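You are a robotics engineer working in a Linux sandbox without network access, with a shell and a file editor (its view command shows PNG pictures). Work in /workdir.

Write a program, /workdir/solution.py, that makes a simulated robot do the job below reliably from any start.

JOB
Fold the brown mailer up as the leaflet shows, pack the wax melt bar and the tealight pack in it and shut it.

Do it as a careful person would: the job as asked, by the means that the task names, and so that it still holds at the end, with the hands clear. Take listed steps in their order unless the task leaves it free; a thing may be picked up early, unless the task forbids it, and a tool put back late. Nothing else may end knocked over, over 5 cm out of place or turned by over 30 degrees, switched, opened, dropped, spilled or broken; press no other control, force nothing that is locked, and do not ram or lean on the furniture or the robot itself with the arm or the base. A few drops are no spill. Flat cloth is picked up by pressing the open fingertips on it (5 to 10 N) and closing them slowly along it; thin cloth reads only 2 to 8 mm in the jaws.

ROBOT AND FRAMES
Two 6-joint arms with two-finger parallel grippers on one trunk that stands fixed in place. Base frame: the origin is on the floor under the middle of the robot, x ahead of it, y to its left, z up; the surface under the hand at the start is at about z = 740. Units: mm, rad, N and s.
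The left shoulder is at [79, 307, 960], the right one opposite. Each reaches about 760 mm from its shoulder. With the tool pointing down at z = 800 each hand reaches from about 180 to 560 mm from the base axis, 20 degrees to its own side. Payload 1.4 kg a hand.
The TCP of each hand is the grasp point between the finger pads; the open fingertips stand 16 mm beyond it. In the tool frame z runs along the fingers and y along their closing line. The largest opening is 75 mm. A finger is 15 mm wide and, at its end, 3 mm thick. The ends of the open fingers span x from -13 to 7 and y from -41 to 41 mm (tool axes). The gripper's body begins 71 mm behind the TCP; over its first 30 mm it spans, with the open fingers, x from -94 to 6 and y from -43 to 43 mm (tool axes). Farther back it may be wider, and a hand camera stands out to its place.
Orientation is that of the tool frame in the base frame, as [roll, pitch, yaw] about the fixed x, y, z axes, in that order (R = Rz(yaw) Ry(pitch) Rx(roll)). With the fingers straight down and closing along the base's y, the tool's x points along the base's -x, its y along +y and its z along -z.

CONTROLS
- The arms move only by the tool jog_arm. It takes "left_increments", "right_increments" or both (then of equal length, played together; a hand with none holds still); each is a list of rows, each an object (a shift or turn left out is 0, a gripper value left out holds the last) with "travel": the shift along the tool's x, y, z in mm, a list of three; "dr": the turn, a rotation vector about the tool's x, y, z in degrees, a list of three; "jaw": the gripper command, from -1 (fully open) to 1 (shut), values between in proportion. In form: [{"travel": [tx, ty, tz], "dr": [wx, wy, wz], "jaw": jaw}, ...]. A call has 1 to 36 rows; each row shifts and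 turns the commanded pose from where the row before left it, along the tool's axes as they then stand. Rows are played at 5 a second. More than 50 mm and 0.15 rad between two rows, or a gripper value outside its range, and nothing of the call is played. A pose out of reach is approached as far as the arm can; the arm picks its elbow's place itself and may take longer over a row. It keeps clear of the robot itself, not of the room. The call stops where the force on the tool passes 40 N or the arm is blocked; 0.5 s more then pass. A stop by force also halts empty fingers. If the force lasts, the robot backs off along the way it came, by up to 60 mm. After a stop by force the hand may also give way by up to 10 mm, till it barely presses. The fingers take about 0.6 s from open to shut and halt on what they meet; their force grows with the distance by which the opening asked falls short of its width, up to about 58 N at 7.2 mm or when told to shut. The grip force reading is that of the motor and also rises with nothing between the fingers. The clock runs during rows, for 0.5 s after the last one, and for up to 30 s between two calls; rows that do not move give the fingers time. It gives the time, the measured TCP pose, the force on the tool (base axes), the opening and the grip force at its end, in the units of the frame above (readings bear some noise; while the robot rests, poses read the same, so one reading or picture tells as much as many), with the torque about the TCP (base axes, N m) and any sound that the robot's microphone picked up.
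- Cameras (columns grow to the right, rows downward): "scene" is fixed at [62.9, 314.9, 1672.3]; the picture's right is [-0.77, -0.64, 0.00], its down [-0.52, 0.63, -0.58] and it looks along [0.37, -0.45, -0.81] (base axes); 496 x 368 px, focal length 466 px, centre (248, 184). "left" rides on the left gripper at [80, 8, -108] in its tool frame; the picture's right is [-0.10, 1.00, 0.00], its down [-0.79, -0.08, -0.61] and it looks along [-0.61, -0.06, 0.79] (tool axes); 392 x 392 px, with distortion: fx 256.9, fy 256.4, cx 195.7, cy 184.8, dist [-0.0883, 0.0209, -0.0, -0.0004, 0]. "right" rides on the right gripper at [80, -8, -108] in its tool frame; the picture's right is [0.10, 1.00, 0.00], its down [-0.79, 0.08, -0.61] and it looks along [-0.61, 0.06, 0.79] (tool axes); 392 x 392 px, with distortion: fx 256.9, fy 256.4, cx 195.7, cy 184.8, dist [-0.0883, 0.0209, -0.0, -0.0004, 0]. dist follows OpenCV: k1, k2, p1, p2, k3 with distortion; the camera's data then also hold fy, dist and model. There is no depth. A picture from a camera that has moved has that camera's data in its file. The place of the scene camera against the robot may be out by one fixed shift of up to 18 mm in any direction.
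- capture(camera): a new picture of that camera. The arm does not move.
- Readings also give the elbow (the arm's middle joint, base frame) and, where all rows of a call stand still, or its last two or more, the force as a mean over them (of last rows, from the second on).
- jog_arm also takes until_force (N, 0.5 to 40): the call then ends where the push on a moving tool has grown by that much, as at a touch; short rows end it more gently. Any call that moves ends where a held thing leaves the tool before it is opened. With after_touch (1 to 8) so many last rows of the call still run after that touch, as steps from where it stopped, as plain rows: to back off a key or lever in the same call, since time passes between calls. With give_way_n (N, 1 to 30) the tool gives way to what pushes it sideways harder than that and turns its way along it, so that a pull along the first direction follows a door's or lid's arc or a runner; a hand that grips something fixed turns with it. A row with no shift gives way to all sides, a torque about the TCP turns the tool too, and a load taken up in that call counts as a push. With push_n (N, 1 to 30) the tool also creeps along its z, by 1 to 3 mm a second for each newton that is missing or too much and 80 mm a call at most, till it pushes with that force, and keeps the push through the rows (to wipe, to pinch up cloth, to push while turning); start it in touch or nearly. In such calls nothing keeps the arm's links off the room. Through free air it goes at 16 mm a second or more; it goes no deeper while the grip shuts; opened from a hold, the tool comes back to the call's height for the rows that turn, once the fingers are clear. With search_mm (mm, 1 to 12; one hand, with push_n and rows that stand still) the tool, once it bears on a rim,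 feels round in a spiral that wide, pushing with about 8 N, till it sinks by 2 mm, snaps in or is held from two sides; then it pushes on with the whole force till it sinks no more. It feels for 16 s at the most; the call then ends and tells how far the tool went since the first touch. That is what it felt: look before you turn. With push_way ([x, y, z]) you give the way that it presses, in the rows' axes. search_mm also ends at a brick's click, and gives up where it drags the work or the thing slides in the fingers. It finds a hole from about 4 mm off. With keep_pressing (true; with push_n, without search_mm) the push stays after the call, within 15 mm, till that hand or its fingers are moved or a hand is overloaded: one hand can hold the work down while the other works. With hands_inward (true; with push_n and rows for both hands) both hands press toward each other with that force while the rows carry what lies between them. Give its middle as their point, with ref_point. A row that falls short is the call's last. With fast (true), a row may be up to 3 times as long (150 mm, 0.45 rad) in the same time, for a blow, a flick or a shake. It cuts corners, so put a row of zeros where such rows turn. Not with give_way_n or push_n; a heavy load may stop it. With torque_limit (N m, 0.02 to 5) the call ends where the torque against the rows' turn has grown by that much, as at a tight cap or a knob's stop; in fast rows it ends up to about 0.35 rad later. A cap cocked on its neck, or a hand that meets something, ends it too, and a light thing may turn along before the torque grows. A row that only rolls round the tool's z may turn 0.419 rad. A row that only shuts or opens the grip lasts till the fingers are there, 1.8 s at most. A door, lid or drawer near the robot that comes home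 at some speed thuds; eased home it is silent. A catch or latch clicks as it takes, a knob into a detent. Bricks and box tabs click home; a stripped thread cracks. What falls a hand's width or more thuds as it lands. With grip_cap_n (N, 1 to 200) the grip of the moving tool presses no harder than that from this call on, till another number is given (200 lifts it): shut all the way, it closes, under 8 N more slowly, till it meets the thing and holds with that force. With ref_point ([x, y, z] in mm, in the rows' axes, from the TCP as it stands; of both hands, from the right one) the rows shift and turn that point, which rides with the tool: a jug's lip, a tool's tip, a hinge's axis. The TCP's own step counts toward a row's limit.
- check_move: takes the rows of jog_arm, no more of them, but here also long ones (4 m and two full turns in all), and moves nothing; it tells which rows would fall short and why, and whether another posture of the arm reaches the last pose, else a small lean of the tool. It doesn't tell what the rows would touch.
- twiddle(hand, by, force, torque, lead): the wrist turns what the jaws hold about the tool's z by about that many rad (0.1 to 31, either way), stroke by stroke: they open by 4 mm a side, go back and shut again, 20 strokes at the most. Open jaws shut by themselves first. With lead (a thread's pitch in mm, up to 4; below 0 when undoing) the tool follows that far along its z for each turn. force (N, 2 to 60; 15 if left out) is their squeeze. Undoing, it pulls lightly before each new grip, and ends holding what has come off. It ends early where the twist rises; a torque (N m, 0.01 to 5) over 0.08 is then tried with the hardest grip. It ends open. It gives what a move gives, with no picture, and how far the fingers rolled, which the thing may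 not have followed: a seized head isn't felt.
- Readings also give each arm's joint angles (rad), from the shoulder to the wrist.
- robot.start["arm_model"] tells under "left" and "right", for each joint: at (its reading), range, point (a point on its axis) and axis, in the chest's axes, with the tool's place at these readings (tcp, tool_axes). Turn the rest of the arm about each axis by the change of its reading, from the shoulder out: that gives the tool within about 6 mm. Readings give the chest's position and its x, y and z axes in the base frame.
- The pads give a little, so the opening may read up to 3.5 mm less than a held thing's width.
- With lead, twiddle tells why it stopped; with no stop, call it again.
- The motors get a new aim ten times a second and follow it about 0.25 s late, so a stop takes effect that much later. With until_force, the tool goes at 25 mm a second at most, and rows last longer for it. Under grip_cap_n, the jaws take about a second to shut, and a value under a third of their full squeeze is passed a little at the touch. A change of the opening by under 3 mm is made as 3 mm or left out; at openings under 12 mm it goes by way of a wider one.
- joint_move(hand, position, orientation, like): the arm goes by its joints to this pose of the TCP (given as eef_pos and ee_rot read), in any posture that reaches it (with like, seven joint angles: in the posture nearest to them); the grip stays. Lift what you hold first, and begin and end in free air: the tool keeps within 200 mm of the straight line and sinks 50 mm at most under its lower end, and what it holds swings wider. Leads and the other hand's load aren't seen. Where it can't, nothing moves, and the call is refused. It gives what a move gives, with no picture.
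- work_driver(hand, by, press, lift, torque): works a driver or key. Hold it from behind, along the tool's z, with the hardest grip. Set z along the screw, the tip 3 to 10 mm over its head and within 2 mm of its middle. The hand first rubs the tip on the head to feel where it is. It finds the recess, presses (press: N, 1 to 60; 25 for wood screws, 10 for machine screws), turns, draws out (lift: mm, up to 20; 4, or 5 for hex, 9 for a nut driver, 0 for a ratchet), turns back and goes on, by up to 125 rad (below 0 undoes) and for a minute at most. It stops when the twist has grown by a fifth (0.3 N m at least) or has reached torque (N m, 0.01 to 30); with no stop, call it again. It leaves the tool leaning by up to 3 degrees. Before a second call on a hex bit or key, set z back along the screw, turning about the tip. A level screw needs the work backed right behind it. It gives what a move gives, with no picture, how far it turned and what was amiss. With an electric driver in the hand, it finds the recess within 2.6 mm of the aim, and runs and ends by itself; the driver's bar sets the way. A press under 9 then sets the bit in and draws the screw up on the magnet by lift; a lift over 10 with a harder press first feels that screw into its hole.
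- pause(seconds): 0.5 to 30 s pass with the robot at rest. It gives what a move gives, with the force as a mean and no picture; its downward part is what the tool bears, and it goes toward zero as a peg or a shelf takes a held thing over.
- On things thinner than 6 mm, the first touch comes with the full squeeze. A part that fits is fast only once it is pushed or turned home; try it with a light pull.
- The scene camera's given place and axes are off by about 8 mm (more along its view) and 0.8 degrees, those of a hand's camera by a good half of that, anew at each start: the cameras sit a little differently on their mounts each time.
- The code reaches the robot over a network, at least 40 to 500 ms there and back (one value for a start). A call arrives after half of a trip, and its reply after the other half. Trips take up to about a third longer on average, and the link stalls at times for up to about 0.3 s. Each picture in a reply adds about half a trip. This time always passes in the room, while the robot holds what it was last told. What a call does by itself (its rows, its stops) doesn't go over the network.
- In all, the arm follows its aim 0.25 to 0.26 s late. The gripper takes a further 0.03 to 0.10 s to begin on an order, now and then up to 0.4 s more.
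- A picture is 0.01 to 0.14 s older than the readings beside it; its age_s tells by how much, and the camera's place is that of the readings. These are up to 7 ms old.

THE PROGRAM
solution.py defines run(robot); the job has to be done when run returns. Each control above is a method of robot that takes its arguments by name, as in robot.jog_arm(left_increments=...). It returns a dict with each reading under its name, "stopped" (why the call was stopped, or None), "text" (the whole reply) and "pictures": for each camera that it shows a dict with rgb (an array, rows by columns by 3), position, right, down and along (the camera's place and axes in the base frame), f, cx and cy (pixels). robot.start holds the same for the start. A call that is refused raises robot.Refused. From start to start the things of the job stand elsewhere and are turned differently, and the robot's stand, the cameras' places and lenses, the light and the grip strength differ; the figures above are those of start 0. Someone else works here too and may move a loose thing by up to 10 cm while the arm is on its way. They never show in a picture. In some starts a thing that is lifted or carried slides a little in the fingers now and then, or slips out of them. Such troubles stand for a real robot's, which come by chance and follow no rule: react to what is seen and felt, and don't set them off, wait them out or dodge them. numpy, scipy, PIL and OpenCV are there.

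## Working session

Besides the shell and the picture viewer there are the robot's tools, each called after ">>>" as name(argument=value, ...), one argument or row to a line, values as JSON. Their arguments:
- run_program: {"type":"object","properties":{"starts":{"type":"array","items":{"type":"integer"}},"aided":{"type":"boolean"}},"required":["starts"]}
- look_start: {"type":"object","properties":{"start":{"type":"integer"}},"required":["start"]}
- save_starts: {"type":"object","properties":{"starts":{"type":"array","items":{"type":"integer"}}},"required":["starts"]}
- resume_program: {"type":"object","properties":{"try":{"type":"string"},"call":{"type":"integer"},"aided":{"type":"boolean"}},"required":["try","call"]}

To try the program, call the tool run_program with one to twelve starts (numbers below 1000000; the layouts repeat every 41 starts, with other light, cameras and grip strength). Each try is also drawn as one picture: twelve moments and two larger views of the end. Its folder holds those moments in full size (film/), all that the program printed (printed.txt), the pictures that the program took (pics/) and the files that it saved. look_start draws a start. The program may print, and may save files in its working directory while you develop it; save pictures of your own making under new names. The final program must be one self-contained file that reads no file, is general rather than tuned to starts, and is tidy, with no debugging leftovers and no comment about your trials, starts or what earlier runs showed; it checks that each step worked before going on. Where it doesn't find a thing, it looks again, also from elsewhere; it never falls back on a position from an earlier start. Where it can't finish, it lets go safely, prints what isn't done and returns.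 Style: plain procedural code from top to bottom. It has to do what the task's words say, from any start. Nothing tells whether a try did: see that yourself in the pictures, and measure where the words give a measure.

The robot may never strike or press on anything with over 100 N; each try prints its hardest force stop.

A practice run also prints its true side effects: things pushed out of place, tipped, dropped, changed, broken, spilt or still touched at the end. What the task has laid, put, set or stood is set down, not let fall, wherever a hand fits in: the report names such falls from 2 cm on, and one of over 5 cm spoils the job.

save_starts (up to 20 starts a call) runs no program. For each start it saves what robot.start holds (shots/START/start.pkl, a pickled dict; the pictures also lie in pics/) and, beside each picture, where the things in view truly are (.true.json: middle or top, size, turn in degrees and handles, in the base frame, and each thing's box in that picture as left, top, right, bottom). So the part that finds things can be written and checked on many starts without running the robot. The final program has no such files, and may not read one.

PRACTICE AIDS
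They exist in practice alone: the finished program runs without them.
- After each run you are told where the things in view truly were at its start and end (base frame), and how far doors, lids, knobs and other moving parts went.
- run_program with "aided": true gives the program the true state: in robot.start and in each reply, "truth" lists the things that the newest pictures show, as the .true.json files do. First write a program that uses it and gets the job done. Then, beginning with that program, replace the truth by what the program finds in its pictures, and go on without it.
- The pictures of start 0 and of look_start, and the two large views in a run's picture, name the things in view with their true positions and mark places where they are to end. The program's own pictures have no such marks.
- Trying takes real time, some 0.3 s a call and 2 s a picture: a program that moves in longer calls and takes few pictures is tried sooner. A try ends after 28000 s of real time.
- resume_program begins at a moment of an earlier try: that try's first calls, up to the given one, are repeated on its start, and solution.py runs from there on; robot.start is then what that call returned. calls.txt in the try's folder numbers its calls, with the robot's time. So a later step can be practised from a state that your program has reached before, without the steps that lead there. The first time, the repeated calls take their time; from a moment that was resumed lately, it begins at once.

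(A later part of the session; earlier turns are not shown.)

```bash
cd /workdir/dev; cat motion.py
```

```text
import numpy as np
import cv2
from types import SimpleNamespace
from scipy.spatial.transform import Rotation

# ---------------------------------------------------------------- geometry

SIDES = ("left", "right")
SIGN = {"left": -1, "right": 1}
OTHER = {"left": "right", "right": "left"}
TABLE_Z = 740.0
EX, EY, EZ = np.eye(3)


def vec(*values):
    return np.array(values, float)


def sind(degrees):
    return np.sin(np.radians(degrees))


def cosd(degrees):
    return np.cos(np.radians(degrees))


def wrap(degrees):
    return (degrees + 180) % 360 - 180


def unit(v):
    v = np.asarray(v, float)
    return v / np.linalg.norm(v)


def turn(rotvec):
    return cv2.Rodrigues(np.asarray(rotvec, float))[0]


def rotvec_of(matrix):
    return Rotation.from_matrix(matrix).as_rotvec()


def about(axis, degrees):
    return turn(unit(axis) * np.radians(degrees))


def frame(rotation=np.eye(3), origin=(0, 0, 0)):
    result = np.eye(4)
    result[:3, :3], result[:3, 3] = rotation, origin
    return result


def apply(transform, points):
    return np.asarray(points, float) @ transform[:3, :3].T + transform[:3, 3]


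def invert(transform):
    return frame(transform[:3, :3].T, -transform[:3, :3].T @ transform[:3, 3])


def blend(a, b, share):
    rotation = a[:3, :3] @ turn(share * rotvec_of(a[:3, :3].T @ b[:3, :3]))
    return frame(rotation, a[:3, 3] + share * (b[:3, 3] - a[:3, 3]))


def flat_pose(x, y, degrees):
    return frame(about(EZ, degrees), (x, y, TABLE_Z))


def heading(pose):
    return np.degrees(np.arctan2(pose[1, 0], pose[0, 0]))


def tool(point, along, edge):
    """Fingertip pose: fingers pointing `along`, their straight edge facing `edge`."""
    z = unit(along)
    x = unit(edge - z * (z @ edge))
    return frame(np.stack([x, np.cross(z, x), z], 1), point)


# ---------------------------------------------------------------- arms

JOINTS = [0, 1, 3, 4, 5, 6]
TIP = frame(origin=(0, 0, 16))
STIFFNESS = vec(80, 80, 80, 10, 10, 10)
LAG = np.radians([0.31, 1.08, 0.85, 1.0, 0.87, 0.8])
SAG = np.radians([0.0, 0.5, 0.5, 10.0, 13.0, 10.0])
ROW_MM, ROW_RAD = 46.0, 0.14

state = SimpleNamespace()


class Trouble(Exception):
    """A step did not work and cannot be repeated."""


def set_up(robot):
    state.robot, state.reply, state.arms, state.clicks = robot, robot.start, {}, 0
    chest = vec(*robot.start["chest position"])
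    for side in SIDES:
        model = robot.start["arm_model"][side]
        home = frame(Rotation.from_matrix(np.array(model["tool_axes"]).T).as_matrix(), model["tcp"] + chest)
        arm = SimpleNamespace(
            at=np.array(model["at"])[JOINTS], limits=np.array(model["range"])[JOINTS],
            points=np.array(model["point"])[JOINTS] + chest,
            axes=np.array([unit(model["axis"][j]) for j in JOINTS]), home=home @ TIP,
            jaw=-1.0, error=np.eye(4), lean=np.zeros(6), force=np.zeros(3), adrift=False)
        state.arms[side] = arm
        arm.aim = read_tip(side)
        arm.goal = read_joints(side)


def forward(side, q):
    """Fingertip pose, Jacobian and joint places at the joint angles q."""
    arm = state.arms[side]
    rotation, shift = np.eye(3), np.zeros(3)
    points, axes = np.empty((6, 3)), np.empty((6, 3))
    for j in range(6):
        points[j], axes[j] = rotation @ arm.points[j] + shift, rotation @ arm.axes[j]
        rotation = rotation @ turn(arm.axes[j] * (q[j] - arm.at[j]))
        shift = points[j] - rotation @ arm.points[j]
    pose = frame(rotation, shift) @ arm.home
    return pose, np.vstack([np.cross(axes, pose[:3, 3] - points).T, axes.T]), points


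def inverse(side, pose, q, margin=0.035):
    """Joint angles for a fingertip pose; where it is out of reach the lean gives way, not the place."""
    low, high = state.arms[side].limits.T + [[margin], [-margin]]
    low = np.maximum(low, [-9, -9, 0.42, -9, -9, -9])
    weight = vec(1, 1, 1, 25, 25, 25)
    q = np.clip(q, low, high)
    for _ in range(60):
        now, jacobian, _ = forward(side, q)
        miss = np.r_[pose[:3, 3] - now[:3, 3], cv2.Rodrigues(pose[:3, :3] @ now[:3, :3].T)[0].ravel()]
        jacobian = jacobian * weight[:, None]
        for _ in range(3):
            step = np.linalg.solve(jacobian.T @ jacobian + 2.0 * np.eye(6), jacobian.T @ (miss * weight))
            stuck = ((q <= low) & (step < 0)) | ((q >= high) & (step > 0))
            if not stuck.any():
                break
            jacobian[:, stuck] = 0
        q = np.clip(q + step * min(1.0, 0.3 / (np.abs(step).max() + 1e-9)), low, high)
        if np.abs(step).max() < 1e-4:
            break
    return q, np.linalg.norm(miss[:3]), np.degrees(np.linalg.norm(miss[3:]))


def read_tip(side):
    rotation = Rotation.from_euler("xyz", state.reply[side + "_ee_rot"]).as_matrix()
    return frame(rotation, state.reply[side + "_eef_pos"]) @ TIP


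def read_joints(side):
    return inverse(side, read_tip(side), np.array(state.reply[side + "_joint angles"])[JOINTS], -0.05)[0]


def tip(side):
    """Where the fingertips are, with the measured error of this arm taken out."""
    return state.arms[side].error @ read_tip(side)


def goal(side):
    return state.arms[side].error @ forward(side, state.arms[side].goal)[0]


def opening_of(side):
    return state.reply[side + "_opening"]


def jaw_for(opening):
    return float(np.clip(1 - opening / 37.5, -1, 1))


def way(pose, force=(0, 0, 0), opening=None):
    return SimpleNamespace(pose=pose, force=np.asarray(force, float), opening=opening)


def sag(side, q):
    """By how much each joint must be led to bear the part of the hand's weight that the motors miss."""
    pose, jacobian, points = forward(side, q)
    return SAG * np.cross(jacobian[3:].T, apply(pose, (-30, 0, -130)) - points)[:, 2] / 1000


def order_for(side, q, force=np.zeros(3)):
    """The aim that brings the joints to q: each is led by its friction and by the wanted force."""
    arm = state.arms[side]
    arm.lean = np.clip(arm.lean + (q - arm.goal) / np.radians(0.12), -1, 1)
    arm.goal, arm.force = q, force
    torque = forward(side, q)[1][:3].T @ force / 1000
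    order = q + LAG * arm.lean + sag(side, q) + torque / STIFFNESS
    return forward(side, np.clip(order, *(arm.limits.T + [[0.005], [-0.005]])))[0]


def plan_rows(side, ways, shares):
    """Rows that lead along straight lines through the waypoints."""
    arm = state.arms[side]
    rows, start, force = [], goal(side), arm.force
    undo = invert(arm.error)
    for point, part in zip(ways, shares):
        for share in part:
            q, miss, lean = inverse(side, undo @ blend(start, point.pose, share), arm.goal)
            rows.append((order_for(side, q, force + (point.force - force) * share), point.opening))
        if miss > 2 or lean > 6 or q[4] < 0.25: print('IK', side, 'miss %.0f lean %.0f' % (miss, lean), np.round(q, 2).tolist())
        start, force = point.pose, point.force
    return rows


def spread(span, speed, last):
    """Shares of a stretch at the ends of its rows; a last stretch slows down, so that the arm does not overshoot."""
    brake = [mm for mm in (12.0, 3.0) if last and mm < 0.6 * min(span, speed / 5)]
    cruise = 1 - max(brake, default=0) / max(span, 1e-6)
    count = max(1, int(np.ceil(cruise * span / (speed / 5) - 0.2)))
    return list(np.linspace(0, cruise, count + 1)[1:]) + [1 - mm / span for mm in brake[1:]] + [1.0] * bool(brake)


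def posture(side, pose):
    """Joint angles for a pose, found from the middle of the joints' ranges."""
    pose = invert(state.arms[side].error) @ pose
    offset = pose[:3, 3] - state.arms[side].points[0]
    swing = np.arctan2(offset[1], offset[0]) * state.arms[side].axes[0, 2]
    found = [inverse(side, pose, vec(swing, 0.4, 1.7, 0.6, 1.3, roll)) for roll in (0, -1.4, 1.4)]
    return min(found, key=lambda result: round(result[1] + result[2]))


def fly(speed=220, **hands):
    """Go through free air by the joints; the fingertips keep above the straight line between both ends."""
    ends = {side: way(point) if isinstance(point, np.ndarray) else point for side, point in hands.items()}
    joints = {side: (state.arms[side].goal, posture(side, end.pose)[0]) for side, end in ends.items()}
    spans = [max(np.linalg.norm((ends[side].pose - goal(side))[:3, 3]), 170 * np.abs(b - a).max()) for side, (a, b) in joints.items()]
    shares = spread(max(spans), speed, True)
    rows = {side: [] for side in ends}
    for side, (a, b) in joints.items():
        first, last = forward(side, a)[0][:3, 3], forward(side, b)[0][:3, 3]
        for share in shares:
            q = a + share * (b - a)
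            pose = frame(forward(side, q)[0][:3, :3], first + share * (last - first))
            rows[side].append((order_for(side, inverse(side, pose, q)[0]), ends[side].opening))
    done = play(rows)
    for side in ends:
        if state.arms[side].adrift:
            anchor(side)
    return done


def anchor(side):
    """In free air: state the aim outright, since after a stop it is known only roughly."""
    arm = state.arms[side]
    pose = arm.aim @ invert(TIP)
    state.reply = state.robot.joint_move(hand=side, position=pose[:3, 3].tolist(), like=state.reply[side + "_joint angles"],
                                         orientation=Rotation.from_matrix(pose[:3, :3]).as_euler("xyz").tolist())
    arm.adrift = False


def play(rows, **options):
    """Send absolute fingertip aims, row by row, as increments; long rows are split."""
    increments = {side: [] for side in rows}
    for k in range(len(next(iter(rows.values())))):
        steps = {side: invert(state.arms[side].aim @ invert(TIP)) @ rows[side][k][0] @ invert(TIP) for side in rows}
        parts = max(int(np.ceil(max(np.linalg.norm(step[:3, 3]) / ROW_MM,
                                    np.linalg.norm(rotvec_of(step[:3, :3])) / ROW_RAD, 1e-9))) for step in steps.values())
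        for side, step in steps.items():
            arm = state.arms[side]
            arm.aim, opening = rows[side][k]
            if opening is not None:
                arm.jaw = jaw_for(opening)
            for part in range(parts):
                piece = invert(blend(np.eye(4), step, part / parts)) @ blend(np.eye(4), step, (part + 1) / parts)
                increments[side].append({"travel": piece[:3, 3].tolist(), "jaw": arm.jaw,
                                         "dr": np.degrees(rotvec_of(piece[:3, :3])).tolist()})
    total = len(next(iter(increments.values())))
    for first in range(0, total, 36):
        state.reply = state.robot.jog_arm(**{side + "_increments": part[first:first + 36]
                                             for side, part in increments.items()}, **options)
        state.clicks += "click" in state.reply["text"]
        fault = state.reply["stopped"] or next((line for line in state.reply["text"].splitlines() if "short" in line), None)
        if fault:
            print("STOP", fault)
            if STRICT: raise Trouble(fault)
            for side in SIDES:
                arm = state.arms[side]
                arm.aim, arm.goal, arm.force = read_tip(side), read_joints(side), np.zeros(3)
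                arm.adrift = True
            return False
    return True


def move(speed=100, rest=0, options={}, **hands):
    """Move one or both hands through poses or waypoints at `speed` mm/s."""
    paths = {}
    for side, path in hands.items():
        path = path if isinstance(path, list) else [path]
        paths[side] = [way(point) if isinstance(point, np.ndarray) else point for point in path]
    length = max(len(path) for path in paths.values())
    spans = np.zeros(length)
    for side, path in paths.items():
        path += [path[-1]] * (length - len(path))
        poses = [goal(side)] + [point.pose for point in path]
        for k, (a, b) in enumerate(zip(poses, poses[1:])):
            spans[k] = max(spans[k], np.linalg.norm(b[:3, 3] - a[:3, 3]), 200 * np.linalg.norm(rotvec_of(a[:3, :3].T @ b[:3, :3])))
    shares = [spread(span, speed, k == length - 1) for k, span in enumerate(spans)]
    rows = {side: plan_rows(side, path, shares) for side, path in paths.items()}
    return play({side: part + [part[-1]] * rest for side, part in rows.items()}, **options)


def felt(side):
    """Force of the fingertips on the work, from the give of the joints."""
    arm = state.arms[side]
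    q = read_joints(side)
    order = inverse(side, arm.aim, q, -0.05)[0]
    torque = STIFFNESS * (order - q - sag(side, q))
    doubt = STIFFNESS * LAG
    jacobian = forward(side, q)[1][:3].T / 1000
    return np.linalg.lstsq(jacobian / doubt[:, None], torque / doubt, rcond=None)[0]


def touch(side, pose, depth=5.0, height=12.0):
    """Set the fingertips down near `pose` and stay where they landed."""
    move(speed=120, **{side: frame(origin=(0, 0, height)) @ pose})
    move(speed=35, rest=1, **{side: frame(origin=(0, 0, -depth)) @ pose})
    state.arms[side].goal = read_joints(side)
    return tip(side)
```

```bash
cd /workdir/dev; cat model.py dbg.py truth.py loop.py dry.py
```

```text
# ---------------------------------------------------------------- the mailer

HALF_DEPTH, WALL, LID, FLAP = 51.5, 63.0, 99.6, 58.0
FLAP_TIP = HALF_DEPTH + WALL + LID + FLAP
FRONT, BACK = -1, 1
WORK_X = 405.0


def cut_panels():
    """Each panel's parent and its outline on the flat blank; the first two corners lie on its crease."""
    def symmetric(half):
        return [(-half[0][0], half[0][1])] + half + [(-x, y) for x, y in half[:0:-1]]

    panels = {"base": (None, symmetric([(88.2, -51.5), (88.2, 51.5)])),
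              "front": ("base", [(-x, -y) for x, y in symmetric([(84.9, 51.5), (84.9, 114.5), (12, 114.5), (8, 106), (0.1, 103)])]),
              "back": ("base", symmetric([(84.9, 51.5), (84.9, 114.5)])),
              "lid": ("back", symmetric([(77.1, 114.5), (77.1, 214.1)])),
              "flap": ("lid", symmetric([(72, 214.1), (72, 252), (66.5, 266.5), (52, 272)]))}
    ear = [(84.9, 113), (84.9, 55), (128, 55), (131.5, 59), (131.5, 97), (108, 111)]
    for side in SIDES:
        for name, parent, outline in (
                ("back ear", "back", ear), ("front ear", "front", [(x, -y) for x, y in ear[1::-1] + ear[:1:-1]]),
                ("outer", "base", [(88.2, 53), (88.2, -53), (151.3, -53), (151.3, 53)]),
                ("top", side + " outer", [(151.3, 51), (151.3, -51), (158.2, -51), (158.2, 51)]),
                ("inner", side + " top", [(158.2, 49), (158.2, -49), (219.3, -46), (219.3, 46)]),
                ("lid wing", "lid", [(77.1, 209), (77.1, 116), (90, 119), (105, 129), (120, 146), (130, 160), (130, 190)])):
            if side == "left":
                outline = [(-x, y) for x, y in outline[1::-1] + outline[:1:-1]]
            panels[f"{side} {name}"] = (parent, outline)
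    return {name: (parent, np.array([(x, y, 1.5) for x, y in outline])) for name, (parent, outline) in panels.items()}


PANELS = cut_panels()
HINGES = list(PANELS)[1:]


def fold(angles):
    """Where each panel is, in the mailer's frame, at these angles of the creases."""
    poses = {"base": np.eye(4)}
    for name in HINGES:
        parent, outline = PANELS[name]
        rotation = about(outline[1] - outline[0], angles[name])
        poses[name] = poses[parent] @ frame(rotation, outline[0] - rotation @ outline[0])
    return poses


def corner(name, point):
    return apply(fold(state.angles)[name], (*point, 1.5))

# ---- development helpers
import pickle, time, base64
np.set_printoptions(precision=1,suppress=True,linewidth=200)
STRICT=False; VERBOSE=False; RESUME=None; PEEK=True
SEEN={}; MARKS={}; LAST={}; LOG=[]
def short(n):
    n=n.replace('brown mailer ','')
    return {'front wall':'front','back wall':'back','tuck flap':'flap'}.get(n,n.replace('wall top','top').replace(' wall',''))
class Counter:
    def __init__(s,robot,n): s.robot,s.n,s.start,s.Refused=robot,n,robot.start,robot.Refused
    def __getattr__(s,name):
        def call(**k):
            r=getattr(s.robot,name)(**k); s.n+=1
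            for t in r.get('truth',[]): SEEN[short(t['name'])]=dict(t,call=s.n)
            for l in r.get('text','').splitlines():
                if any(w in l.lower() for w in ('sound','click','heard','thud')): print('SOUND',l)
            return r
        return call
def begin(robot):
    if RESUME is None:
        set_up(robot); state.robot=Counter(robot,0); state.items={}; state.angles={h:0. for h in HINGES}
        for t in robot.start.get('truth',[]): SEEN[short(t['name'])]=dict(t,call=0)
        return None
    name,n,saved,seen=pickle.loads(base64.b64decode(RESUME))
    state.__dict__.update(saved); state.robot=Counter(robot,n); SEEN.update(seen)
    return name
def mark(name):
    saved={k:v for k,v in state.__dict__.items() if k!='robot'}
    saved['reply']={k:v for k,v in state.reply.items() if k not in('pictures','truth')}
    MARKS[name]=pickle.dumps((name,state.robot.n,saved,SEEN)); pickle.dump(MARKS,open('marks.pkl','wb'))
def true_box():
    t=SEEN['brown mailer']; return frame(about(EZ,t['yaw']),[t['centre'][0],t['centre'][1],740.])
def angles():
    ab=lambda n:''.join(w[0] for w in n.split()) if ' ' in n else n
    new={n:t['now'] for n,t in sorted(SEEN.items()) if 'now' in t and abs(t['now']-LAST.get(n,0))>1.9}; LAST.update(new)
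    return ' '.join(f"{ab(n)}={v:.0f}" for n,v in new.items())
def pose_text():
    m=SEEN['brown mailer']; return '[%.0f %.0f y%.0f%s]'%(*m['centre'][:2],m['yaw'],' t%d'%m['tilt'] if m['tilt'] else '')
def say(tag): print(' ',tag,pose_text(),angles())
def show(side,tag=''):
    B=state.box; t=invert(B)@tip(side); g=invert(B)@goal(side)
    print(f"{tag} {side[0]} goal",g[:3,3],'err',t[:3,3]-g[:3,3],'felt',B[:3,:3].T@felt(side),pose_text(),angles())
def peek(tag):
    if PEEK and 'truth' in state.robot.start: say(tag)
def cap(c):
    return state.robot.capture(camera=c)['pictures'][c]
def expect(box=None,mm=0,degrees=0,**k):
    if box is not None: state.box=box
    state.expected=getattr(state,'expected',[])+[(box,mm,degrees,k)]
def look():
    pics={c:cap(c) for c in ('left','right','scene')}
    for p in pics.values(): p['rgb']=cv2.imencode('.png',np.ascontiguousarray(p['rgb']))[1]
    LOG.append(dict(step=state.step,call=state.robot.n,pics=pics,seen=dict(SEEN),expected=getattr(state,'expected',[]),reply={k:v for k,v in state.reply.items() if k not in('pictures','truth')},force={s:state.arms[s].force for s in SIDES}))
    state.expected=[]
    state.box=true_box(); state.angles.update({n:t['now'] for n,t in SEEN.items() if 'now' in t})
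    for n in ('wax melt bar','tealight pack'): state.items[n]=flat_pose(*SEEN[n]['centre'][:2],SEEN[n]['yaw'])
    say('look')
def run(robot):
    name=begin(robot); names=[s.__name__ for s in STEPS]
    try:
        for s in STEPS[names.index(name) if name in names else 0:]:
            state.step=s.__name__; mark(s.__name__); print(s.__name__,'%.0f'%state.reply['time_s']); s()
        mark('end')
    except Trouble as t: print('TROUBLE',t)
    finally:
        if LOG: pickle.dump((LOG,{k:v for k,v in robot.start.items() if k!='truth'}),open('log.pkl','wb'))
import pickle,sys,types,json,glob
for f in ('motion.py','model.py','dbg.py','job.py'): exec(open(f).read())
def play(rows,**o):
    for s in rows:
        state.arms[s].aim=rows[s][-1][0]
    return True
read_tip=lambda s: forward(s,state.arms[s].goal)[0] if hasattr(state.arms[s],'goal') else rt0(s)
```

```bash
cd /workdir/dev; cat job.py
```

```text
# ---------------------------------------------------------------- places on the mailer
# The mailer's frame has its origin under the middle of the base, y toward the lid and z up.

def place(point, along, edge, force=(0, 0, 0), opening=None, side="right"):
    """A waypoint given in the mailer's frame; for the left hand x is mirrored."""
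    flip = vec(SIGN[side], 1, 1)
    return way(state.box @ tool(flip * point, flip * along, flip * edge), state.box[:3, :3] @ (flip * force), opening)


def where(side):
    return apply(invert(state.box), tip(side)[:3, 3])


def slope(degrees, end=BACK):
    """The direction up a front or back wall that stands at this angle."""
    return vec(0, end * cosd(degrees), sind(degrees))


def on_wall(x, degrees, radius, end):
    return vec(x, end * HALF_DEPTH, 1.5) + radius * slope(degrees, end)


def swung(side, pose, point, axis, degrees):
    """The pose turned about a line of the mailer's frame."""
    flip = vec(SIGN[side], 1, 1)
    hinge = state.box @ frame(origin=flip * point)
    return hinge @ frame(about(flip * axis, SIGN[side] * degrees)) @ invert(hinge) @ pose


def both(make):
    return {side: make(side) for side in SIDES}


def hold_down(side, y, elevation, end, force=16):
    """Press the flat card onto the table with shut fingers."""
    point, along = vec(0, y, 3), -slope(elevation, end)
    move(speed=160, **{side: place(point - 70 * along, along, -EX, opening=0)})
    move(rest=1, **{side: way(touch(side, place(point, along, -EX).pose), -force * EZ)})


def ease_off(side):
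    """Let the push of a hand die away where it stands."""
    state.arms[side].goal = read_joints(side)
    move(rest=2, **{side: goal(side)})


def back_off(side, distance, opening=None):
    ease_off(side)
    pose = goal(side)
    move(speed=140, **{side: [way(pose, opening=opening)] * (1 if opening is None else 3) + [pose @ frame(origin=(0, 0, -distance))]})


# ---------------------------------------------------------------- the flat blank, with its lid to the left

def slide_blank(target):
    """One stroke: both hands press on the flat blank and slide it toward `target`."""
    middle, press = vec(0, 60, 0), 6
    swing = wrap(heading(target) - heading(state.box))
    swing /= np.ceil(abs(swing) / 55 + 1e-6)

    def blank(share):
        centre = (1 - share) * apply(state.box, middle) + share * apply(target, middle)
        return flat_pose(*centre[:2], heading(state.box) + share * swing) @ frame(origin=-middle)

    def hand(side, share, height=0, force=(0, 0, 0)):
        return way(tool(apply(blank(share), grips[side]) + height * EZ, vec(0.25, 0.25 * SIGN[side], -1), -EX), force, 0)

    spots = np.array([(x, y, 3) for x in range(-190, 191, 10) for y in range(-90, 251, 10) if abs(x) <= 55 or abs(y) <= 30], float)
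    x, y, z = apply(blank(0.5), middle)
    grips = both(lambda side: spots[np.argmin(np.linalg.norm(apply(blank(0.5), spots) - (min(x, 430), y - 110 * SIGN[side], z), axis=1))])
    move(speed=200, **both(lambda side: [hand(side, 0, 70), hand(side, 0, 12)]))
    move(speed=35, rest=1, **both(lambda side: hand(side, 0, -4)))
    grips = both(lambda side: apply(invert(blank(0)), tip(side)[:3, 3]))
    paths = both(lambda side: [hand(side, 0, 0, -press * EZ)])
    for side in SIDES:
        for share in np.linspace(0.1, 1, 10):
            along = unit(apply(blank(share), grips[side]) - apply(blank(share - 0.1), grips[side]))
            paths[side].append(hand(side, share, 0, press * (0.4 * along - EZ)))
    move(speed=70, rest=1, **paths)
    for side in SIDES:
        state.arms[side].goal = read_joints(side)
    move(speed=200, **both(lambda side: [goal(side), frame(origin=(0, 0, 140)) @ goal(side)]))
    expect(box=blank(1), mm=25, degrees=12)


def bring_blank():
    target = flat_pose(WORK_X, state.middle - 75, 5)
    for _ in range(8):
        if abs(wrap(heading(state.box) - 5)) < 10 and np.linalg.norm((state.box - target)[:2, 3]) < 22:
            return
        slide_blank(target)
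        look()
    raise Trouble("the blank does not slide to where both hands reach it")


def lift_edge(push, top):
    """Push on the tuck flap's edge with one open finger of the left hand and carry it up by friction."""
    gap, lean = 60, 8
    lengths = vec(WALL, LID, FLAP)

    def finger(y, z, degrees, force=(0, 0, 0)):
        return place(vec(0, y, z) + gap / 2 * slope(degrees, FRONT), -slope(90 - degrees), -EX, force, gap)

    def contact():
        return (where("left") - gap / 2 * slope(lean, FRONT))[1:]

    edge = HALF_DEPTH + lengths.sum()
    move(speed=160, left=[finger(edge + 12, max(contact()[1], 40), lean), finger(edge + 11, 20, lean)])
    touch("left", finger(edge + 10, 0, lean).pose, depth=4)
    y, z = contact()
    move(speed=20, rest=1, left=[finger(y, z, lean, (0, -force, -3)) for force in np.linspace(0, 8, 5)])
    move(speed=20, left=finger(contact()[0], z, lean, (0, -push, -2)))
    y, path = contact()[0] - lengths.sum(), []
    for root in np.arange(1.5, top + 0.1, 1.5):
        bends = np.cumsum([root, 1.15 * root, 0.4 * min(root, 16)])
        point = vec(y + lengths @ cosd(bends), z + lengths @ sind(bends))
        path.append(finger(*point, lean + bends[2], -push * slope(bends[2]) + (0.8 + root / 12) * slope(bends[2] + 90)))
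    move(speed=60, rest=top // 3, left=path)
    move(speed=150, left=finger(*point + vec(32, 0), lean + bends[2]))


def lift_lid():
    """Bend the lid up a little, so that a finger can get under it."""
    move(speed=160, right=place(vec(0, -40, 100), -slope(56, FRONT), -EX, opening=0), left=place(vec(0, 255, 130), -slope(82), -EX, opening=60))
    look()
    hold_down("right", -6, 56, FRONT)
    for attempt in range(4):
        lift_edge(5 + attempt, 9)
        lift_edge(7.5 + attempt, 21)
        expect(mm=3, degrees=2, back=(4, 4), lid=(4, 4), flap=(2, 3))
        look()
        if corner("flap", (0, FLAP_TIP))[2] > 10:
            return
    raise Trouble("the lid does not come off the table")


def scoop(radius, degrees, end, force=0.0):
    """Shut fingers that come from behind the lid, at a place measured from the front or back crease."""
    point = vec(0, end * HALF_DEPTH, 1.5) + radius * slope(degrees)
    return place(point, -slope(np.interp(point[2], (5, 40), (42, 35))), -EX, force * slope(degrees + 90), 0)


def reach_under(edge, depth=14):
    move(speed=140, left=[scoop(edge + 55, 20, BACK), scoop(edge + 35, 7, BACK), scoop(edge + 20, 0.5, BACK)])
    move(speed=50, left=scoop(edge - depth, 0.5, BACK))


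def bend_wall(side, end, start, peak, hold, beyond=0.0, radius=47):
    """Push a wall or the tuck flap over from outside and keep it there while the crease sets."""
    def finger(degrees, force=0.0):
        point = on_wall(0, degrees, radius, end) - 5 * slope(degrees + 90, end) + beyond * EY
        return place(point, -slope(42 if degrees < 40 else 38, end), -EX, force * slope(degrees + 90, end), 0)

    force = peak / 25
    move(speed=70, **{side: [finger(a, force * a / peak) for a in np.linspace(start, peak, 8)]})
    for _ in range(2):
        behind = (goal(side) - tip(side))[:3, 3] @ state.box[:3, :3] @ slope(peak + 90, end)
        force += np.clip(0.25 * behind, -3, 3)
        move(rest=2 * hold, **{side: finger(peak, force)})
    peek('peak')
    move(speed=80, **{side: [finger(a) for a in np.linspace(peak - 10, 45, 6)]})


def crease_flap():
    reach_under(WALL + LID + FLAP, 18)
    back_off("right", 40)
    hold_down("right", 178, 48, FRONT, 14)
    bend_wall("left", BACK, 8, 122, 3, WALL + LID, 42)
    back_off("right", 90)
    back_off("left", 90)
    expect(mm=5, degrees=3, back=(3, 3), lid=(2, 3), flap=(65, 15))
    look()
    if state.angles["flap"] < 45:
        raise Trouble("the tuck flap is not creased")


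def start_front_crease():
    """With the front wall held on the table, swing the rest of the blank up about the front crease."""
    hold_down("right", -78, 50, FRONT)
    reach_under(WALL + LID)
    move(speed=110, left=[scoop(radius, degrees, FRONT, force) for radius, degrees, force in
                          ((245, 10, 1), (240, 22, 1), (225, 35, 1), (190, 48, 1), (130, 58, 1.5), (82, 64, 2.5))])
    move(speed=60, rest=8, left=scoop(80, 80, FRONT, 3))
    move(speed=110, left=[scoop(90, 55, FRONT), scoop(150, 35, FRONT), scoop(245, 12, FRONT), scoop(330, 10, FRONT)])
    move(speed=30, right=[goal("right"), place(on_wall(0, 50, 30, FRONT) + 4 * EZ, -slope(60, FRONT), -EX)])
    move(speed=140, right=[place(vec(0, -85, 85), -slope(60, FRONT), -EX), place(vec(0, -150, 80), -slope(45, FRONT), -EX)],
         left=[place(vec(0, 300, 200), -slope(50), -EX), place(vec(0, 70, 170), -slope(75), -EX)])
    expect(mm=10, degrees=6, front=(35, 15), back=(3, 4), lid=(2, 4))
    look()
    if state.angles["front"] < 15:
        raise Trouble("the front wall does not come off the table")


def raise_front_wall():
    hold_down("left", 30, 75, BACK)
    move(speed=100, right=[place(vec(0, -135, 20), -slope(42, FRONT), -EX, opening=0), place(vec(0, -100, 8), -slope(42, FRONT), -EX)])
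    bend_wall("right", FRONT, 25, 152, 8)
    back_off("left", 150)
    back_off("right", 70)
    expect(mm=6, degrees=4, front=(84, 12))
    look()
    if state.angles["front"] < 70:
        raise Trouble("the front wall does not stay up")


def raise_back_wall():
    move(speed=160, right=[place(vec(0, -110, 130), -slope(55, FRONT), -EX), place(vec(0, -35, 100), -slope(70, FRONT), -EX)],
         left=[place(vec(0, 220, 230), -slope(50), -EX), place(vec(0, 300, 130), -slope(35), -EX)])
    hold_down("right", -5, 70, FRONT)
    expect(mm=3, degrees=2, front=(None, 5))
    look()
    reach_under(WALL + LID)
    move(speed=100, left=[scoop(145, degrees, BACK, 1) for degrees in (12, 24, 36, 48)]
         + [scoop(120, 56, BACK, 1.5), scoop(90, 62, BACK, 2), scoop(76, 32, BACK, 1), scoop(50, 50, BACK, 1.5)])
    bend_wall("left", BACK, 60, 108, 3)
    back_off("right", 130)
    move(speed=160, left=[scoop(170, 25, BACK), scoop(260, 40, BACK)])
    expect(mm=8, degrees=5, front=(None, 5), back=(59, 10), lid=(8, 10), flap=(None, 5))
    look()
    if state.angles["back"] < 45:
        raise Trouble("the back wall does not stay up")


# ---------------------------------------------------------------- turning the lid away from the robot

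def front_pinch(side, radius, lean, opening=None):
    """Fingers astride the front wall, leaning toward their own side."""
    degrees = state.angles["front"]
    along = -cosd(lean) * slope(degrees, FRONT) - sind(lean) * EX
    return place(on_wall(48 if lean else 35, degrees, radius, FRONT), along, EX if lean else -EX, opening=opening, side=side)


def pinch_front(side, lean):
    move(speed=150, **{side: [front_pinch(side, 135, lean, 40), front_pinch(side, 95, lean)]})
    look()
    move(speed=70, rest=1, **{side: [front_pinch(side, 75, lean), front_pinch(side, 38, lean)]})
    move(rest=4, **{side: front_pinch(side, 38, lean, 0)})
    if not 1.0 < opening_of(side) < 6:
        raise Trouble("the %s hand missed the front wall" % side)


def carry_box(side, target):
    """Slide the pinched mailer to another place on the table."""
    grip = invert(state.box) @ goal(side)
    raised = frame(origin=(0, 0, 3))
    move(speed=90, **{side: [raised @ blend(state.box, target, share) @ grip for share in np.linspace(0, 1, 7)] + [target @ grip]})
    expect(box=target, mm=10, degrees=6, front=(None, 6))


def turn_mailer():
    pinch_front("right", 0)
    move(speed=200, left=tool(vec(330, state.middle + 330, 960), vec(0.2, -0.2, -1), -EX))
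    carry_box("right", flat_pose(WORK_X + 5, state.middle, -62))
    back_off("right", 70, 40)
    move(speed=200, right=tool(vec(330, state.middle - 260, 900), vec(0.2, 0.4, -1), -EX))
    look()
    pinch_front("left", 30)
    carry_box("left", flat_pose(WORK_X + 5, state.middle, -90))


# ---------------------------------------------------------------- ears and side walls

def side_finger(side, point, elevation, lean=25, force=(0, 0, 0), gap=0):
    """The inner fingertip of a hand that comes from its own side, leaning away from the lid."""
    down = vec(-cosd(elevation), 0, -sind(elevation))
    middle = vec(*point) + gap / 2 * vec(sind(elevation), 0, -cosd(elevation))
    return place(middle, cosd(lean) * down + sind(lean) * EY, -EY, force, gap, side)


def push_ear(side, end, peak):
    name = "front" if end == FRONT else "back"

    def finger(degrees, radius=36, force=0.0):
        inward = slope(state.angles[name] + 90, end)
        out, ahead = cosd(degrees) * EX + sind(degrees) * inward, cosd(degrees) * inward - sind(degrees) * EX
        point = on_wall(84.9, state.angles[name], 30, end) + radius * out - 5 * ahead
        return side_finger(side, point, 32, 20 + 10 * end, -force * EX)

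    move(speed=150, **{side: [finger(-10, 85), finger(-16, 50), finger(-20)]})
    move(speed=50, rest=30, **{side: [finger(a, force=max(0, a - 30) / 60) for a in np.linspace(0, peak, 8)]})
    peek('peak')
    move(speed=90, **{side: [finger(a) for a in np.linspace(peak - 15, 50, 4)] + [finger(30, 80), side_finger(side, (190, -20, 100), 45)]})
    expect(mm=4, degrees=3, **{name: (None, 5), f"{side} {name} ear": (83, 15)})
    look()
    if state.angles[f"{side} {name} ear"] < 65:
        raise Trouble(f"the {side} {name} ear does not stay in")


def fold_ears(side):
    holder = OTHER[side]
    move(speed=150, rest=2, **{holder: way(goal(holder), -14 * EZ), side: side_finger(side, (190, -20, 100), 45)})
    look()
    push_ear(side, FRONT, 143)
    push_ear(side, BACK, 148)


def fold_right_ears():
    fold_ears("right")


def change_hands():
    move(speed=150, right=side_finger("right", (150, -30, 140), 70))
    pinch_front("right", 30)
    back_off("left", 90, 40)
    expect(mm=4, degrees=3, front=(None, 5))


def fold_left_ears():
    fold_ears("left")


def raise_side(side):
    """The other hand tips the mailer, so that this one gets under the side wall and can push it up."""
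    holder = OTHER[side]
    held = goal(holder)
    move(speed=120, **{holder: [way(held, -3 * EZ), way(swung(side, held, vec(-88, 0, 0), EY, -9), -3 * EZ)],
                       side: [side_finger(side, (250, 0, 75), 40), side_finger(side, (243, 0, 40), 40)]})
    peek('tipped')
    move(speed=70, **{side: [side_finger(side, (236, 0, 16), 40), side_finger(side, (203, 0, 16), 40)]})
    move(speed=60, **{holder: [way(held), way(held, -14 * EZ)], side: side_finger(side, (195, 0, 30), 38)})
    move(speed=80, **{side: [side_finger(side, (160, 0, 45), 35), side_finger(side, (120, 0, 48), 35)]})
    move(speed=60, rest=10, **{side: side_finger(side, (92, 0, 48), 35, force=-2 * EX)})
    move(speed=100, **{side: [side_finger(side, (130, 0, 40), 35), side_finger(side, (200, 0, 50), 35)]})
    expect(mm=6, degrees=4, front=(None, 5), back=(None, 4), **{side + " outer": (50, 15), side + " top": (2, 4), side + " inner": (2, 4)})
    look()
    if state.angles[side + " outer"] < 35:
        raise Trouble(f"the {side} side wall does not stay up")


def raise_left_side():
    raise_side("left")
    held, angle = goal("right"), state.angles["front"]
    hinge = on_wall(0, 0, 0, FRONT)
    move(speed=40, rest=5, right=way(swung("right", held, hinge, EX, angle - 95), -10 * EZ))
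    move(speed=40, right=swung("right", held, hinge, EX, angle - 87))
    back_off("right", 90, 40)
    expect(mm=5, degrees=3, front=(85, 4))
    look()


def ear_pinch(wall, height, force=(0, 0, 0), opening=None):
    """The right hand's fingers astride the right back ear."""
    return place(on_wall(87, wall, height, BACK) + 27 * slope(wall + 90), -slope(wall + 28), -EY, force, opening)


def lid_finger(side, point, lid, elevation, swing=0, gap=0, push=(0, 0, 0)):
    """The front fingertip at (across, up the lid, off its inner face); the hand comes from its own side."""
    axes = np.stack([EX, slope(90 + lid), slope(180 + lid)], 1)
    back = vec(cosd(elevation) * cosd(swing), sind(elevation), cosd(elevation) * sind(swing))
    middle = vec(*point) - gap / 2 * vec(-sind(swing), 0, cosd(swing))
    return place(on_wall(0, 90, WALL, BACK) + axes @ middle, -axes @ back, -axes[:, 1], axes @ push, gap, side)


def square_back_wall():
    """The right hand holds the back wall upright by its ear while the left one bends the lid out of the way."""
    wall = state.angles["back"]
    move(speed=150, right=[ear_pinch(wall, 140, opening=40), ear_pinch(wall, 90)])
    look()
    wall = state.angles["back"]
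    move(speed=60, rest=1, right=[ear_pinch(wall, 75), ear_pinch(wall, 30)])
    move(rest=4, right=ear_pinch(wall, 30, opening=0))
    if not 1.0 < opening_of("right") < 6:
        raise Trouble("the right hand missed the back ear")
    move(speed=50, rest=2, right=[ear_pinch(a, 30, -3 * k * EZ) for k, a in enumerate(np.linspace(wall, 103, 5))])
    expect(mm=6, degrees=4, back=(92, 8), **{"right back ear": (90, 4)})
    look()

    def finger(lid, off=4):
        return lid_finger("left", (92, 58, off), lid, 35, 35, push=(0, 0, lid / 25))

    move(speed=150, left=[lid_finger("left", (150, 110, 70), 0, 35, 35), finger(0, 30)])
    move(speed=70, rest=12, left=[finger(a) for a in np.linspace(0, -66, 6)])
    peek('lid back')
    move(speed=150, left=[finger(-33, 20), lid_finger("left", (170, 90, 60), 0, 35, 30), side_finger("left", (205, 0, 90), 40), side_finger("left", (200, 0, 50), 35)])
    command = 96
    for _ in range(4):
        move(speed=50, rest=2, right=ear_pinch(command, 30, -12 * EZ))
        expect(mm=4, degrees=3, back=(87, 6), lid=(-30, 12), **{"left lid wing": (0, 8)})
        look()
        if abs(state.angles["back"] - 86.5) < 2.5:
            return
        command += np.clip(86.5 - state.angles["back"], -8, 8)
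    raise Trouble("the back wall cannot be held upright")


def straddle(side, inner, outer, down=0):
    """Open fingers with their tips at two places (x, z) of the side wall's cross-section."""
    across = vec(*outer) - inner
    elevation = 90 + np.degrees(np.arctan2(across[1], across[0]))
    return side_finger(side, (inner[0], -4, inner[1]), elevation, 25, -down * EZ, np.linalg.norm(across))


def astride(side, z, gap, down=0):
    return side_finger(side, (85 - gap / 2, -4, z), 90, 25, -down * EZ, gap)


def roll_side(side):
    """One finger keeps the outer wall upright while the other rolls the inner wall over the ears."""
    move(speed=70, **{side: [side_finger(side, (130, 0, 48), 35), side_finger(side, (102, 0, 48), 35)]})
    move(speed=80, **{side: [side_finger(side, (108, 0, 70), 35, gap=20), side_finger(side, (112, 0, 100), 35, gap=60), straddle(side, (60, 106), (102, 44))]})
    move(speed=50, **{side: straddle(side, (36, 70), (96, 38), 1)})
    move(speed=40, **{side: [straddle(side, (38, 42), (93, 28), 2), straddle(side, (50, 22), (92, 17), 2), straddle(side, (58, 14), (91, 13))]})
    peek('rolled')


def seat_side(side):
    """Squeeze the double wall and rock it, so that the tab sweeps across its slot. True when it has clicked."""
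    move(speed=30, rest=5, options=dict(grip_cap_n=200), **{side: astride(side, 17, 0)})
    ease_off(side)
    grip, pivot = goal(side), vec(abs(where(side)[0]), 0, 45)

    def rocked(degrees, down=0, gap=0):
        return way(swung(side, grip, pivot, EY, degrees), -down * EZ, gap)

    clicks = state.clicks
    for down in (0, 12, 16):
        move(rest=1, **{side: rocked(0, gap=14)})
        move(rest=5, options=dict(grip_cap_n=10), **{side: rocked(6)})
        for degrees in (6, 4.5, 3, 2, 1, 0, -1):
            if state.clicks == clicks:
                move(rest=1, **{side: rocked(degrees, down)})
        move(rest=1, **{side: rocked(0)})
        if state.clicks > clicks:
            break
    peek('seated %d %d' % (down, degrees))
    move(rest=1, options=dict(grip_cap_n=200), **{side: astride(side, 24, 28)})
    expect(mm=5, degrees=3, front=(89, 3), back=(89, 3), **{side + " outer": (89.6, 1), side + " top": (82, 4), side + " inner": (97, 4),
                                                           side + " front ear": (89.5, 1), side + " back ear": (89.5, 1)})
    return state.clicks > clicks


def roll_left_side():
    roll_side("left")
    if not seat_side("left"):
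        raise Trouble("the left side wall does not click home")


def raise_right_side():
    move(speed=70, left=astride("left", 30, 28))
    move(rest=4, left=astride("left", 30, 0))
    back_off("right", 90, 40)
    move(rest=1, left=astride("left", 30, 0, 12))
    fly(right=side_finger("right", (200, -10, 130), 50))
    look()
    raise_side("right")


def roll_right_side():
    roll_side("right")
    if not seat_side("right"):
        raise Trouble("the right side wall does not click home")
    ease_off("left")
    move(rest=3, **both(lambda side: way(goal(side), opening=30)))
    move(speed=120, **both(lambda side: [astride(side, 100, 30), side_finger(side, (220, -10, 140), 70)]))
    look()


# ---------------------------------------------------------------- packing

def best_way_round(side, pose):
    """The pose or its half turn about the fingers, whichever keeps the wrist nearer the middle of its range."""
    choices = [pose, pose @ frame(about(EZ, 180))]
    found = [posture(side, choice) for choice in choices]
    return choices[int(np.argmin([miss + lean + abs(q[5]) for q, miss, lean in found]))]


def pack(side, name, floor):
    def above(pose, height):
        return frame(origin=(0, 0, height)) @ pose

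    def grasp_of(item):
        return best_way_round(side, tool(item[:3, 3] + 8 * EZ, -EZ, item[:3, 0]))

    fly(**{side: way(above(grasp_of(state.items[name]), 120), opening=72)})
    look()
    grasp = grasp_of(state.items[name])
    move(speed=100, rest=1, **{side: [above(grasp, 50), grasp]})
    move(rest=6, options=dict(grip_cap_n=14), **{side: way(grasp, opening=0)})
    move(speed=130, **{side: above(grasp, 95)})
    down = best_way_round(side, place(vec(0, 0, floor + 8), -EZ, EX).pose)
    fly(speed=160, **{side: above(down, 92 - floor)})
    look()
    down = best_way_round(side, place(vec(0, 0, floor + 8), -EZ, EX).pose)
    move(speed=60, rest=1, **{side: [above(down, 80 - floor), above(down, -2)]})
    peek('down')
    move(rest=2, **{side: way(goal(side), opening=50)})
    move(speed=100, options=dict(grip_cap_n=200), **{side: above(down, 110 - floor)})
    fly(**{side: side_finger(side, (220, -10, 140), 70)})
    expect(mm=6, degrees=3)
    look()


def pack_tealights():
    pack("right", "tealight pack", 3)


def pack_wax():
    pack("left", "wax melt bar", 22)


# ---------------------------------------------------------------- wings, tuck flap and lid

def wing_pinch(side, wing, radius=30, gap=0):
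    point = vec(77 + radius * cosd(wing), 50 + 0.3 * (radius - 30), radius * sind(wing)) + gap / 2 * vec(-sind(wing), 0, cosd(wing))
    return lid_finger(side, point, state.angles["lid"], 14, wing, gap)


def wing_corner(side, x, off, gap=50, force=0, swing=6):
    """The front fingertip on the wing's outer face, the other one behind the lid."""
    return lid_finger(side, (x, 46 + 0.3 * (x - 56), off), state.angles["lid"], 21, swing, gap, -force * EX)


def crease_wings():
    """Both hands pinch the wings and turn them in, one after the other."""
    fly(**both(lambda side: wing_pinch(side, 8, 110, 50)))
    move(speed=100, **both(lambda side: wing_pinch(side, 8, 85, 50)))
    look()
    move(speed=70, **both(lambda side: [wing_pinch(side, 8, 70, 50), wing_pinch(side, 8, 30, 50)]))
    move(rest=6, options=dict(grip_cap_n=12), **both(lambda side: wing_pinch(side, 8)))
    expect(box=flat_pose(WORK_X, np.clip(state.box[1, 3], -50, 50), -90), mm=8, degrees=4)
    move(speed=60, **both(lambda side: [wing_pinch(side, 25), wing_pinch(side, 45)]))
    for left, right in (((60, 75, 90, 102, 112), (45,) * 5), ((98, 84, 70, 58, 52, 52, 52), (45, 50, 60, 75, 90, 102, 112)), ((54, 56, 58, 58), (98, 84, 70, 60))):
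        move(speed=100, rest=2, left=[wing_pinch("left", a) for a in left], right=[wing_pinch("right", a) for a in right])
        peek('wing')
    move(speed=110, options=dict(grip_cap_n=200),
         **both(lambda side: [wing_pinch(side, 58, gap=30)] * 3 + [wing_pinch(side, 56, 85, 30), wing_pinch(side, 30, 90, 50), wing_corner(side, 140, 29)]))
    expect(lid=(None, 4), flap=(None, 5), **{side + " lid wing": (57, 12) for side in SIDES})
    look()


def fold_wings():
    """Both hands push the wings in and clamp them flat on the lid, so that they stay past upright."""
    move(speed=50, **both(lambda side: [wing_corner(side, x, 30, force=force) for x, force in ((125, 0), (100, 0), (86, 1), (76, 2), (67, 2.5))]))
    peek('in')
    move(speed=35, **both(lambda side: [wing_corner(side, 58, 29, 40, 2, 4), wing_corner(side, 56, 16, 20, 1, 2)]))
    move(speed=30, rest=20, options=dict(grip_cap_n=20), **both(lambda side: wing_corner(side, 56, 1.5, 0, swing=0)))
    peek('clamped')
    move(speed=70, options=dict(grip_cap_n=200), **both(lambda side: [wing_corner(side, 56, 30, 44), wing_corner(side, 66, 36), wing_corner(side, 140, 36)]))
    expect(mm=8, degrees=4, lid=(None, 4), flap=(None, 8), **{side + " lid wing": (98, 12) for side in SIDES})
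    look()


def on_lid(lid, up, off=0.0):
    return on_wall(0, 90, WALL, BACK) + up * slope(90 + lid) + off * slope(lid)


def flap_finger(lid, flap, off=5, force=0, radius=36):
    point = on_lid(lid, LID) + radius * slope(90 + lid + flap) + off * slope(lid + flap)
    ahead = np.interp(lid + flap, (60, 170), (0.1, 0.62))
    return place(point + 2 * EX, -vec(0.5, -ahead, 0.72), -EY, -force * slope(lid + flap), 0)


def lid_pusher(lid, off=7, force=0):
    return place(on_lid(lid, 78, off) + 2 * EX, -vec(0.62, -0.05, 0.75), -EY, -force * slope(lid), 0, "left")


def shut_lid():
    """The right fingertip bends the tuck flap and guides it behind the front wall while the left one brings the lid down."""
    lid, flap = state.angles["lid"], state.angles["flap"]
    move(speed=150, **both(lambda side: lid_finger(side, (170, 110, 30), lid, 30)))
    fly(right=flap_finger(lid, flap, 40), left=side_finger("left", (130, 20, 190), 50))
    look()
    move(speed=60, right=[flap_finger(lid, flap)] + [flap_finger(a, flap + b, force=1) for a, b in ((-12, 5), (2, 12), (14, 22), (22, 30))])
    peek('lid up')
    move(speed=100, left=[lid_pusher(22, 40), lid_pusher(22, 14)])
    stages = ((26, 94, 2), (35, 100, 2.5), (43, 112, 3), (50, 117, 3.3), (57, 117, 3.6), (65, 113, 4))
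    move(speed=30, left=[lid_pusher(a, force=force) for a, b, force in stages],
         right=[flap_finger(a, b, force=(b - 60) / 20, radius=min(36, 86 - a)) for a, b, force in stages])
    peek('tucked')
    move(speed=60, left=lid_pusher(70, force=4), right=[flap_finger(65, 113, 25, radius=15), flap_finger(63, 115, 80, radius=-30)])
    move(speed=40, rest=10, left=[lid_pusher(78, force=5), lid_pusher(85, force=6), lid_pusher(91, force=8)])
    move(speed=60, left=[lid_pusher(90), lid_pusher(90, 110)])
    expect(mm=10, degrees=6, lid=(91, 4), flap=(88, 2), **{side + " lid wing": (None, 2) for side in SIDES})
    look()


def survey():
    fly(**both(lambda side: way(tool(vec(330, -150 * SIGN[side], 960), vec(0.05, 0, -1), -EX), opening=0)))
    look()
    state.middle = np.mean([item[1, 3] for item in state.items.values()])


STEPS = [survey, bring_blank, lift_lid, crease_flap, start_front_crease, raise_front_wall, raise_back_wall, turn_mailer,
         fold_right_ears, change_hands, fold_left_ears, raise_left_side, square_back_wall, roll_left_side, raise_right_side,
         roll_right_side, pack_tealights, pack_wax, crease_wings, fold_wings, shut_lid]
```

```bash
cd /workdir/dev; cat truth.py >/dev/null; ./b.sh motion.py model.py dbg.py truth.py job.py loop.py; python3 -c "
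import ast;ast.parse(open('/workdir/solution.py').read())"; cat vis0.py; cat mont.py; cat last.sh; ls ../runs | tail -3; du -sh ../runs; df -h /workdir | tail -1
```

```text
import numpy as np, cv2, json
from scipy.spatial.transform import Rotation as Rot
def load(f):
    c=json.load(open(f[:-4]+'.json')); c['rgb']=cv2.imread(f)[:,:,::-1].copy()
    for k in ('position','right','down','along'): c[k]=np.array(c[k],float)
    return c
def camRt(c):
    R=np.array([c['right'],c['down'],c['along']]); u,_,v=np.linalg.svd(R); return (u@v).T,np.array(c['position'],float)
def proj(c,P,R=None,t=None):
    if R is None: R,t=camRt(c)
    q=(np.asarray(P,float)-t)@R; z=np.maximum(q[...,2],1e-3); x=q[...,0]/z; y=q[...,1]/z
    if 'dist' in c:
        k1,k2,p1,p2,k3=c['dist']; r2=np.minimum(x*x+y*y,2.0); d=1+k1*r2+k2*r2*r2+k3*r2**3
        x,y=x*d+2*p1*x*y+p2*(r2+2*x*x),y*d+p1*(r2+2*y*y)+2*p2*x*y
    return np.stack([c['f']*x+c['cx'],c.get('fy',c['f'])*y+c['cy']],-1)
def ortho(c,B,b,xr,yr,s,R=None,t=None):
    X,Y=np.meshgrid(np.arange(xr[0],xr[1],1/s),np.arange(yr[1],yr[0],-1/s))
    P=np.stack([X,Y,0*X],-1)@B.T+b
    uv=proj(c,P,R,t).astype(np.float32)
    return cv2.remap(c['rgb'],uv[...,0],uv[...,1],cv2.INTER_CUBIC)
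import sys, cv2, numpy as np, glob, os
# usage: mont.py out cols scale [rot] files...
out=sys.argv[1]; cols=int(sys.argv[2]); sc=float(sys.argv[3]); fs=sys.argv[4:]
rot=False
if fs[0]=='rot': rot=True; fs=fs[1:]
ims=[]
for f in fs:
    im=cv2.imread(f)
    if rot and ('left' in f or 'right' in f): im=im[::-1,::-1].copy()
    im=cv2.resize(im,None,fx=sc,fy=sc,interpolation=cv2.INTER_CUBIC if sc>1 else cv2.INTER_AREA)
    cv2.putText(im,os.path.basename(f)[:-4],(3,13),0,0.45,(0,0,0),3);cv2.putText(im,os.path.basename(f)[:-4],(3,13),0,0.45,(255,255,255),1)
    ims.append(im)
h=max(i.shape[0] for i in ims);w=max(i.shape[1] for i in ims)
rows=(len(ims)+cols-1)//cols
M=np.zeros((h*rows,w*cols,3),np.uint8)
for k,im in enumerate(ims): M[k//cols*h:k//cols*h+im.shape[0],k%cols*w:k%cols*w+im.shape[1]]=im
cv2.imwrite(out,M)
#!/bin/bash
# usage: last.sh [cols] [scale] [n-th last]
cd /workdir/dev; R=$(ls -d ../runs/*/ | tail -${3:-1} | head -1); P=$R/pics
python3 mont.py ../v/m.png ${1:-4} ${2:-1} rot $(ls $P/*.png | grep -v /000_)
077_start35
078_start35
079_start35
519M	../runs
/dev/vda        252G  2.0G   80G   3% /
```

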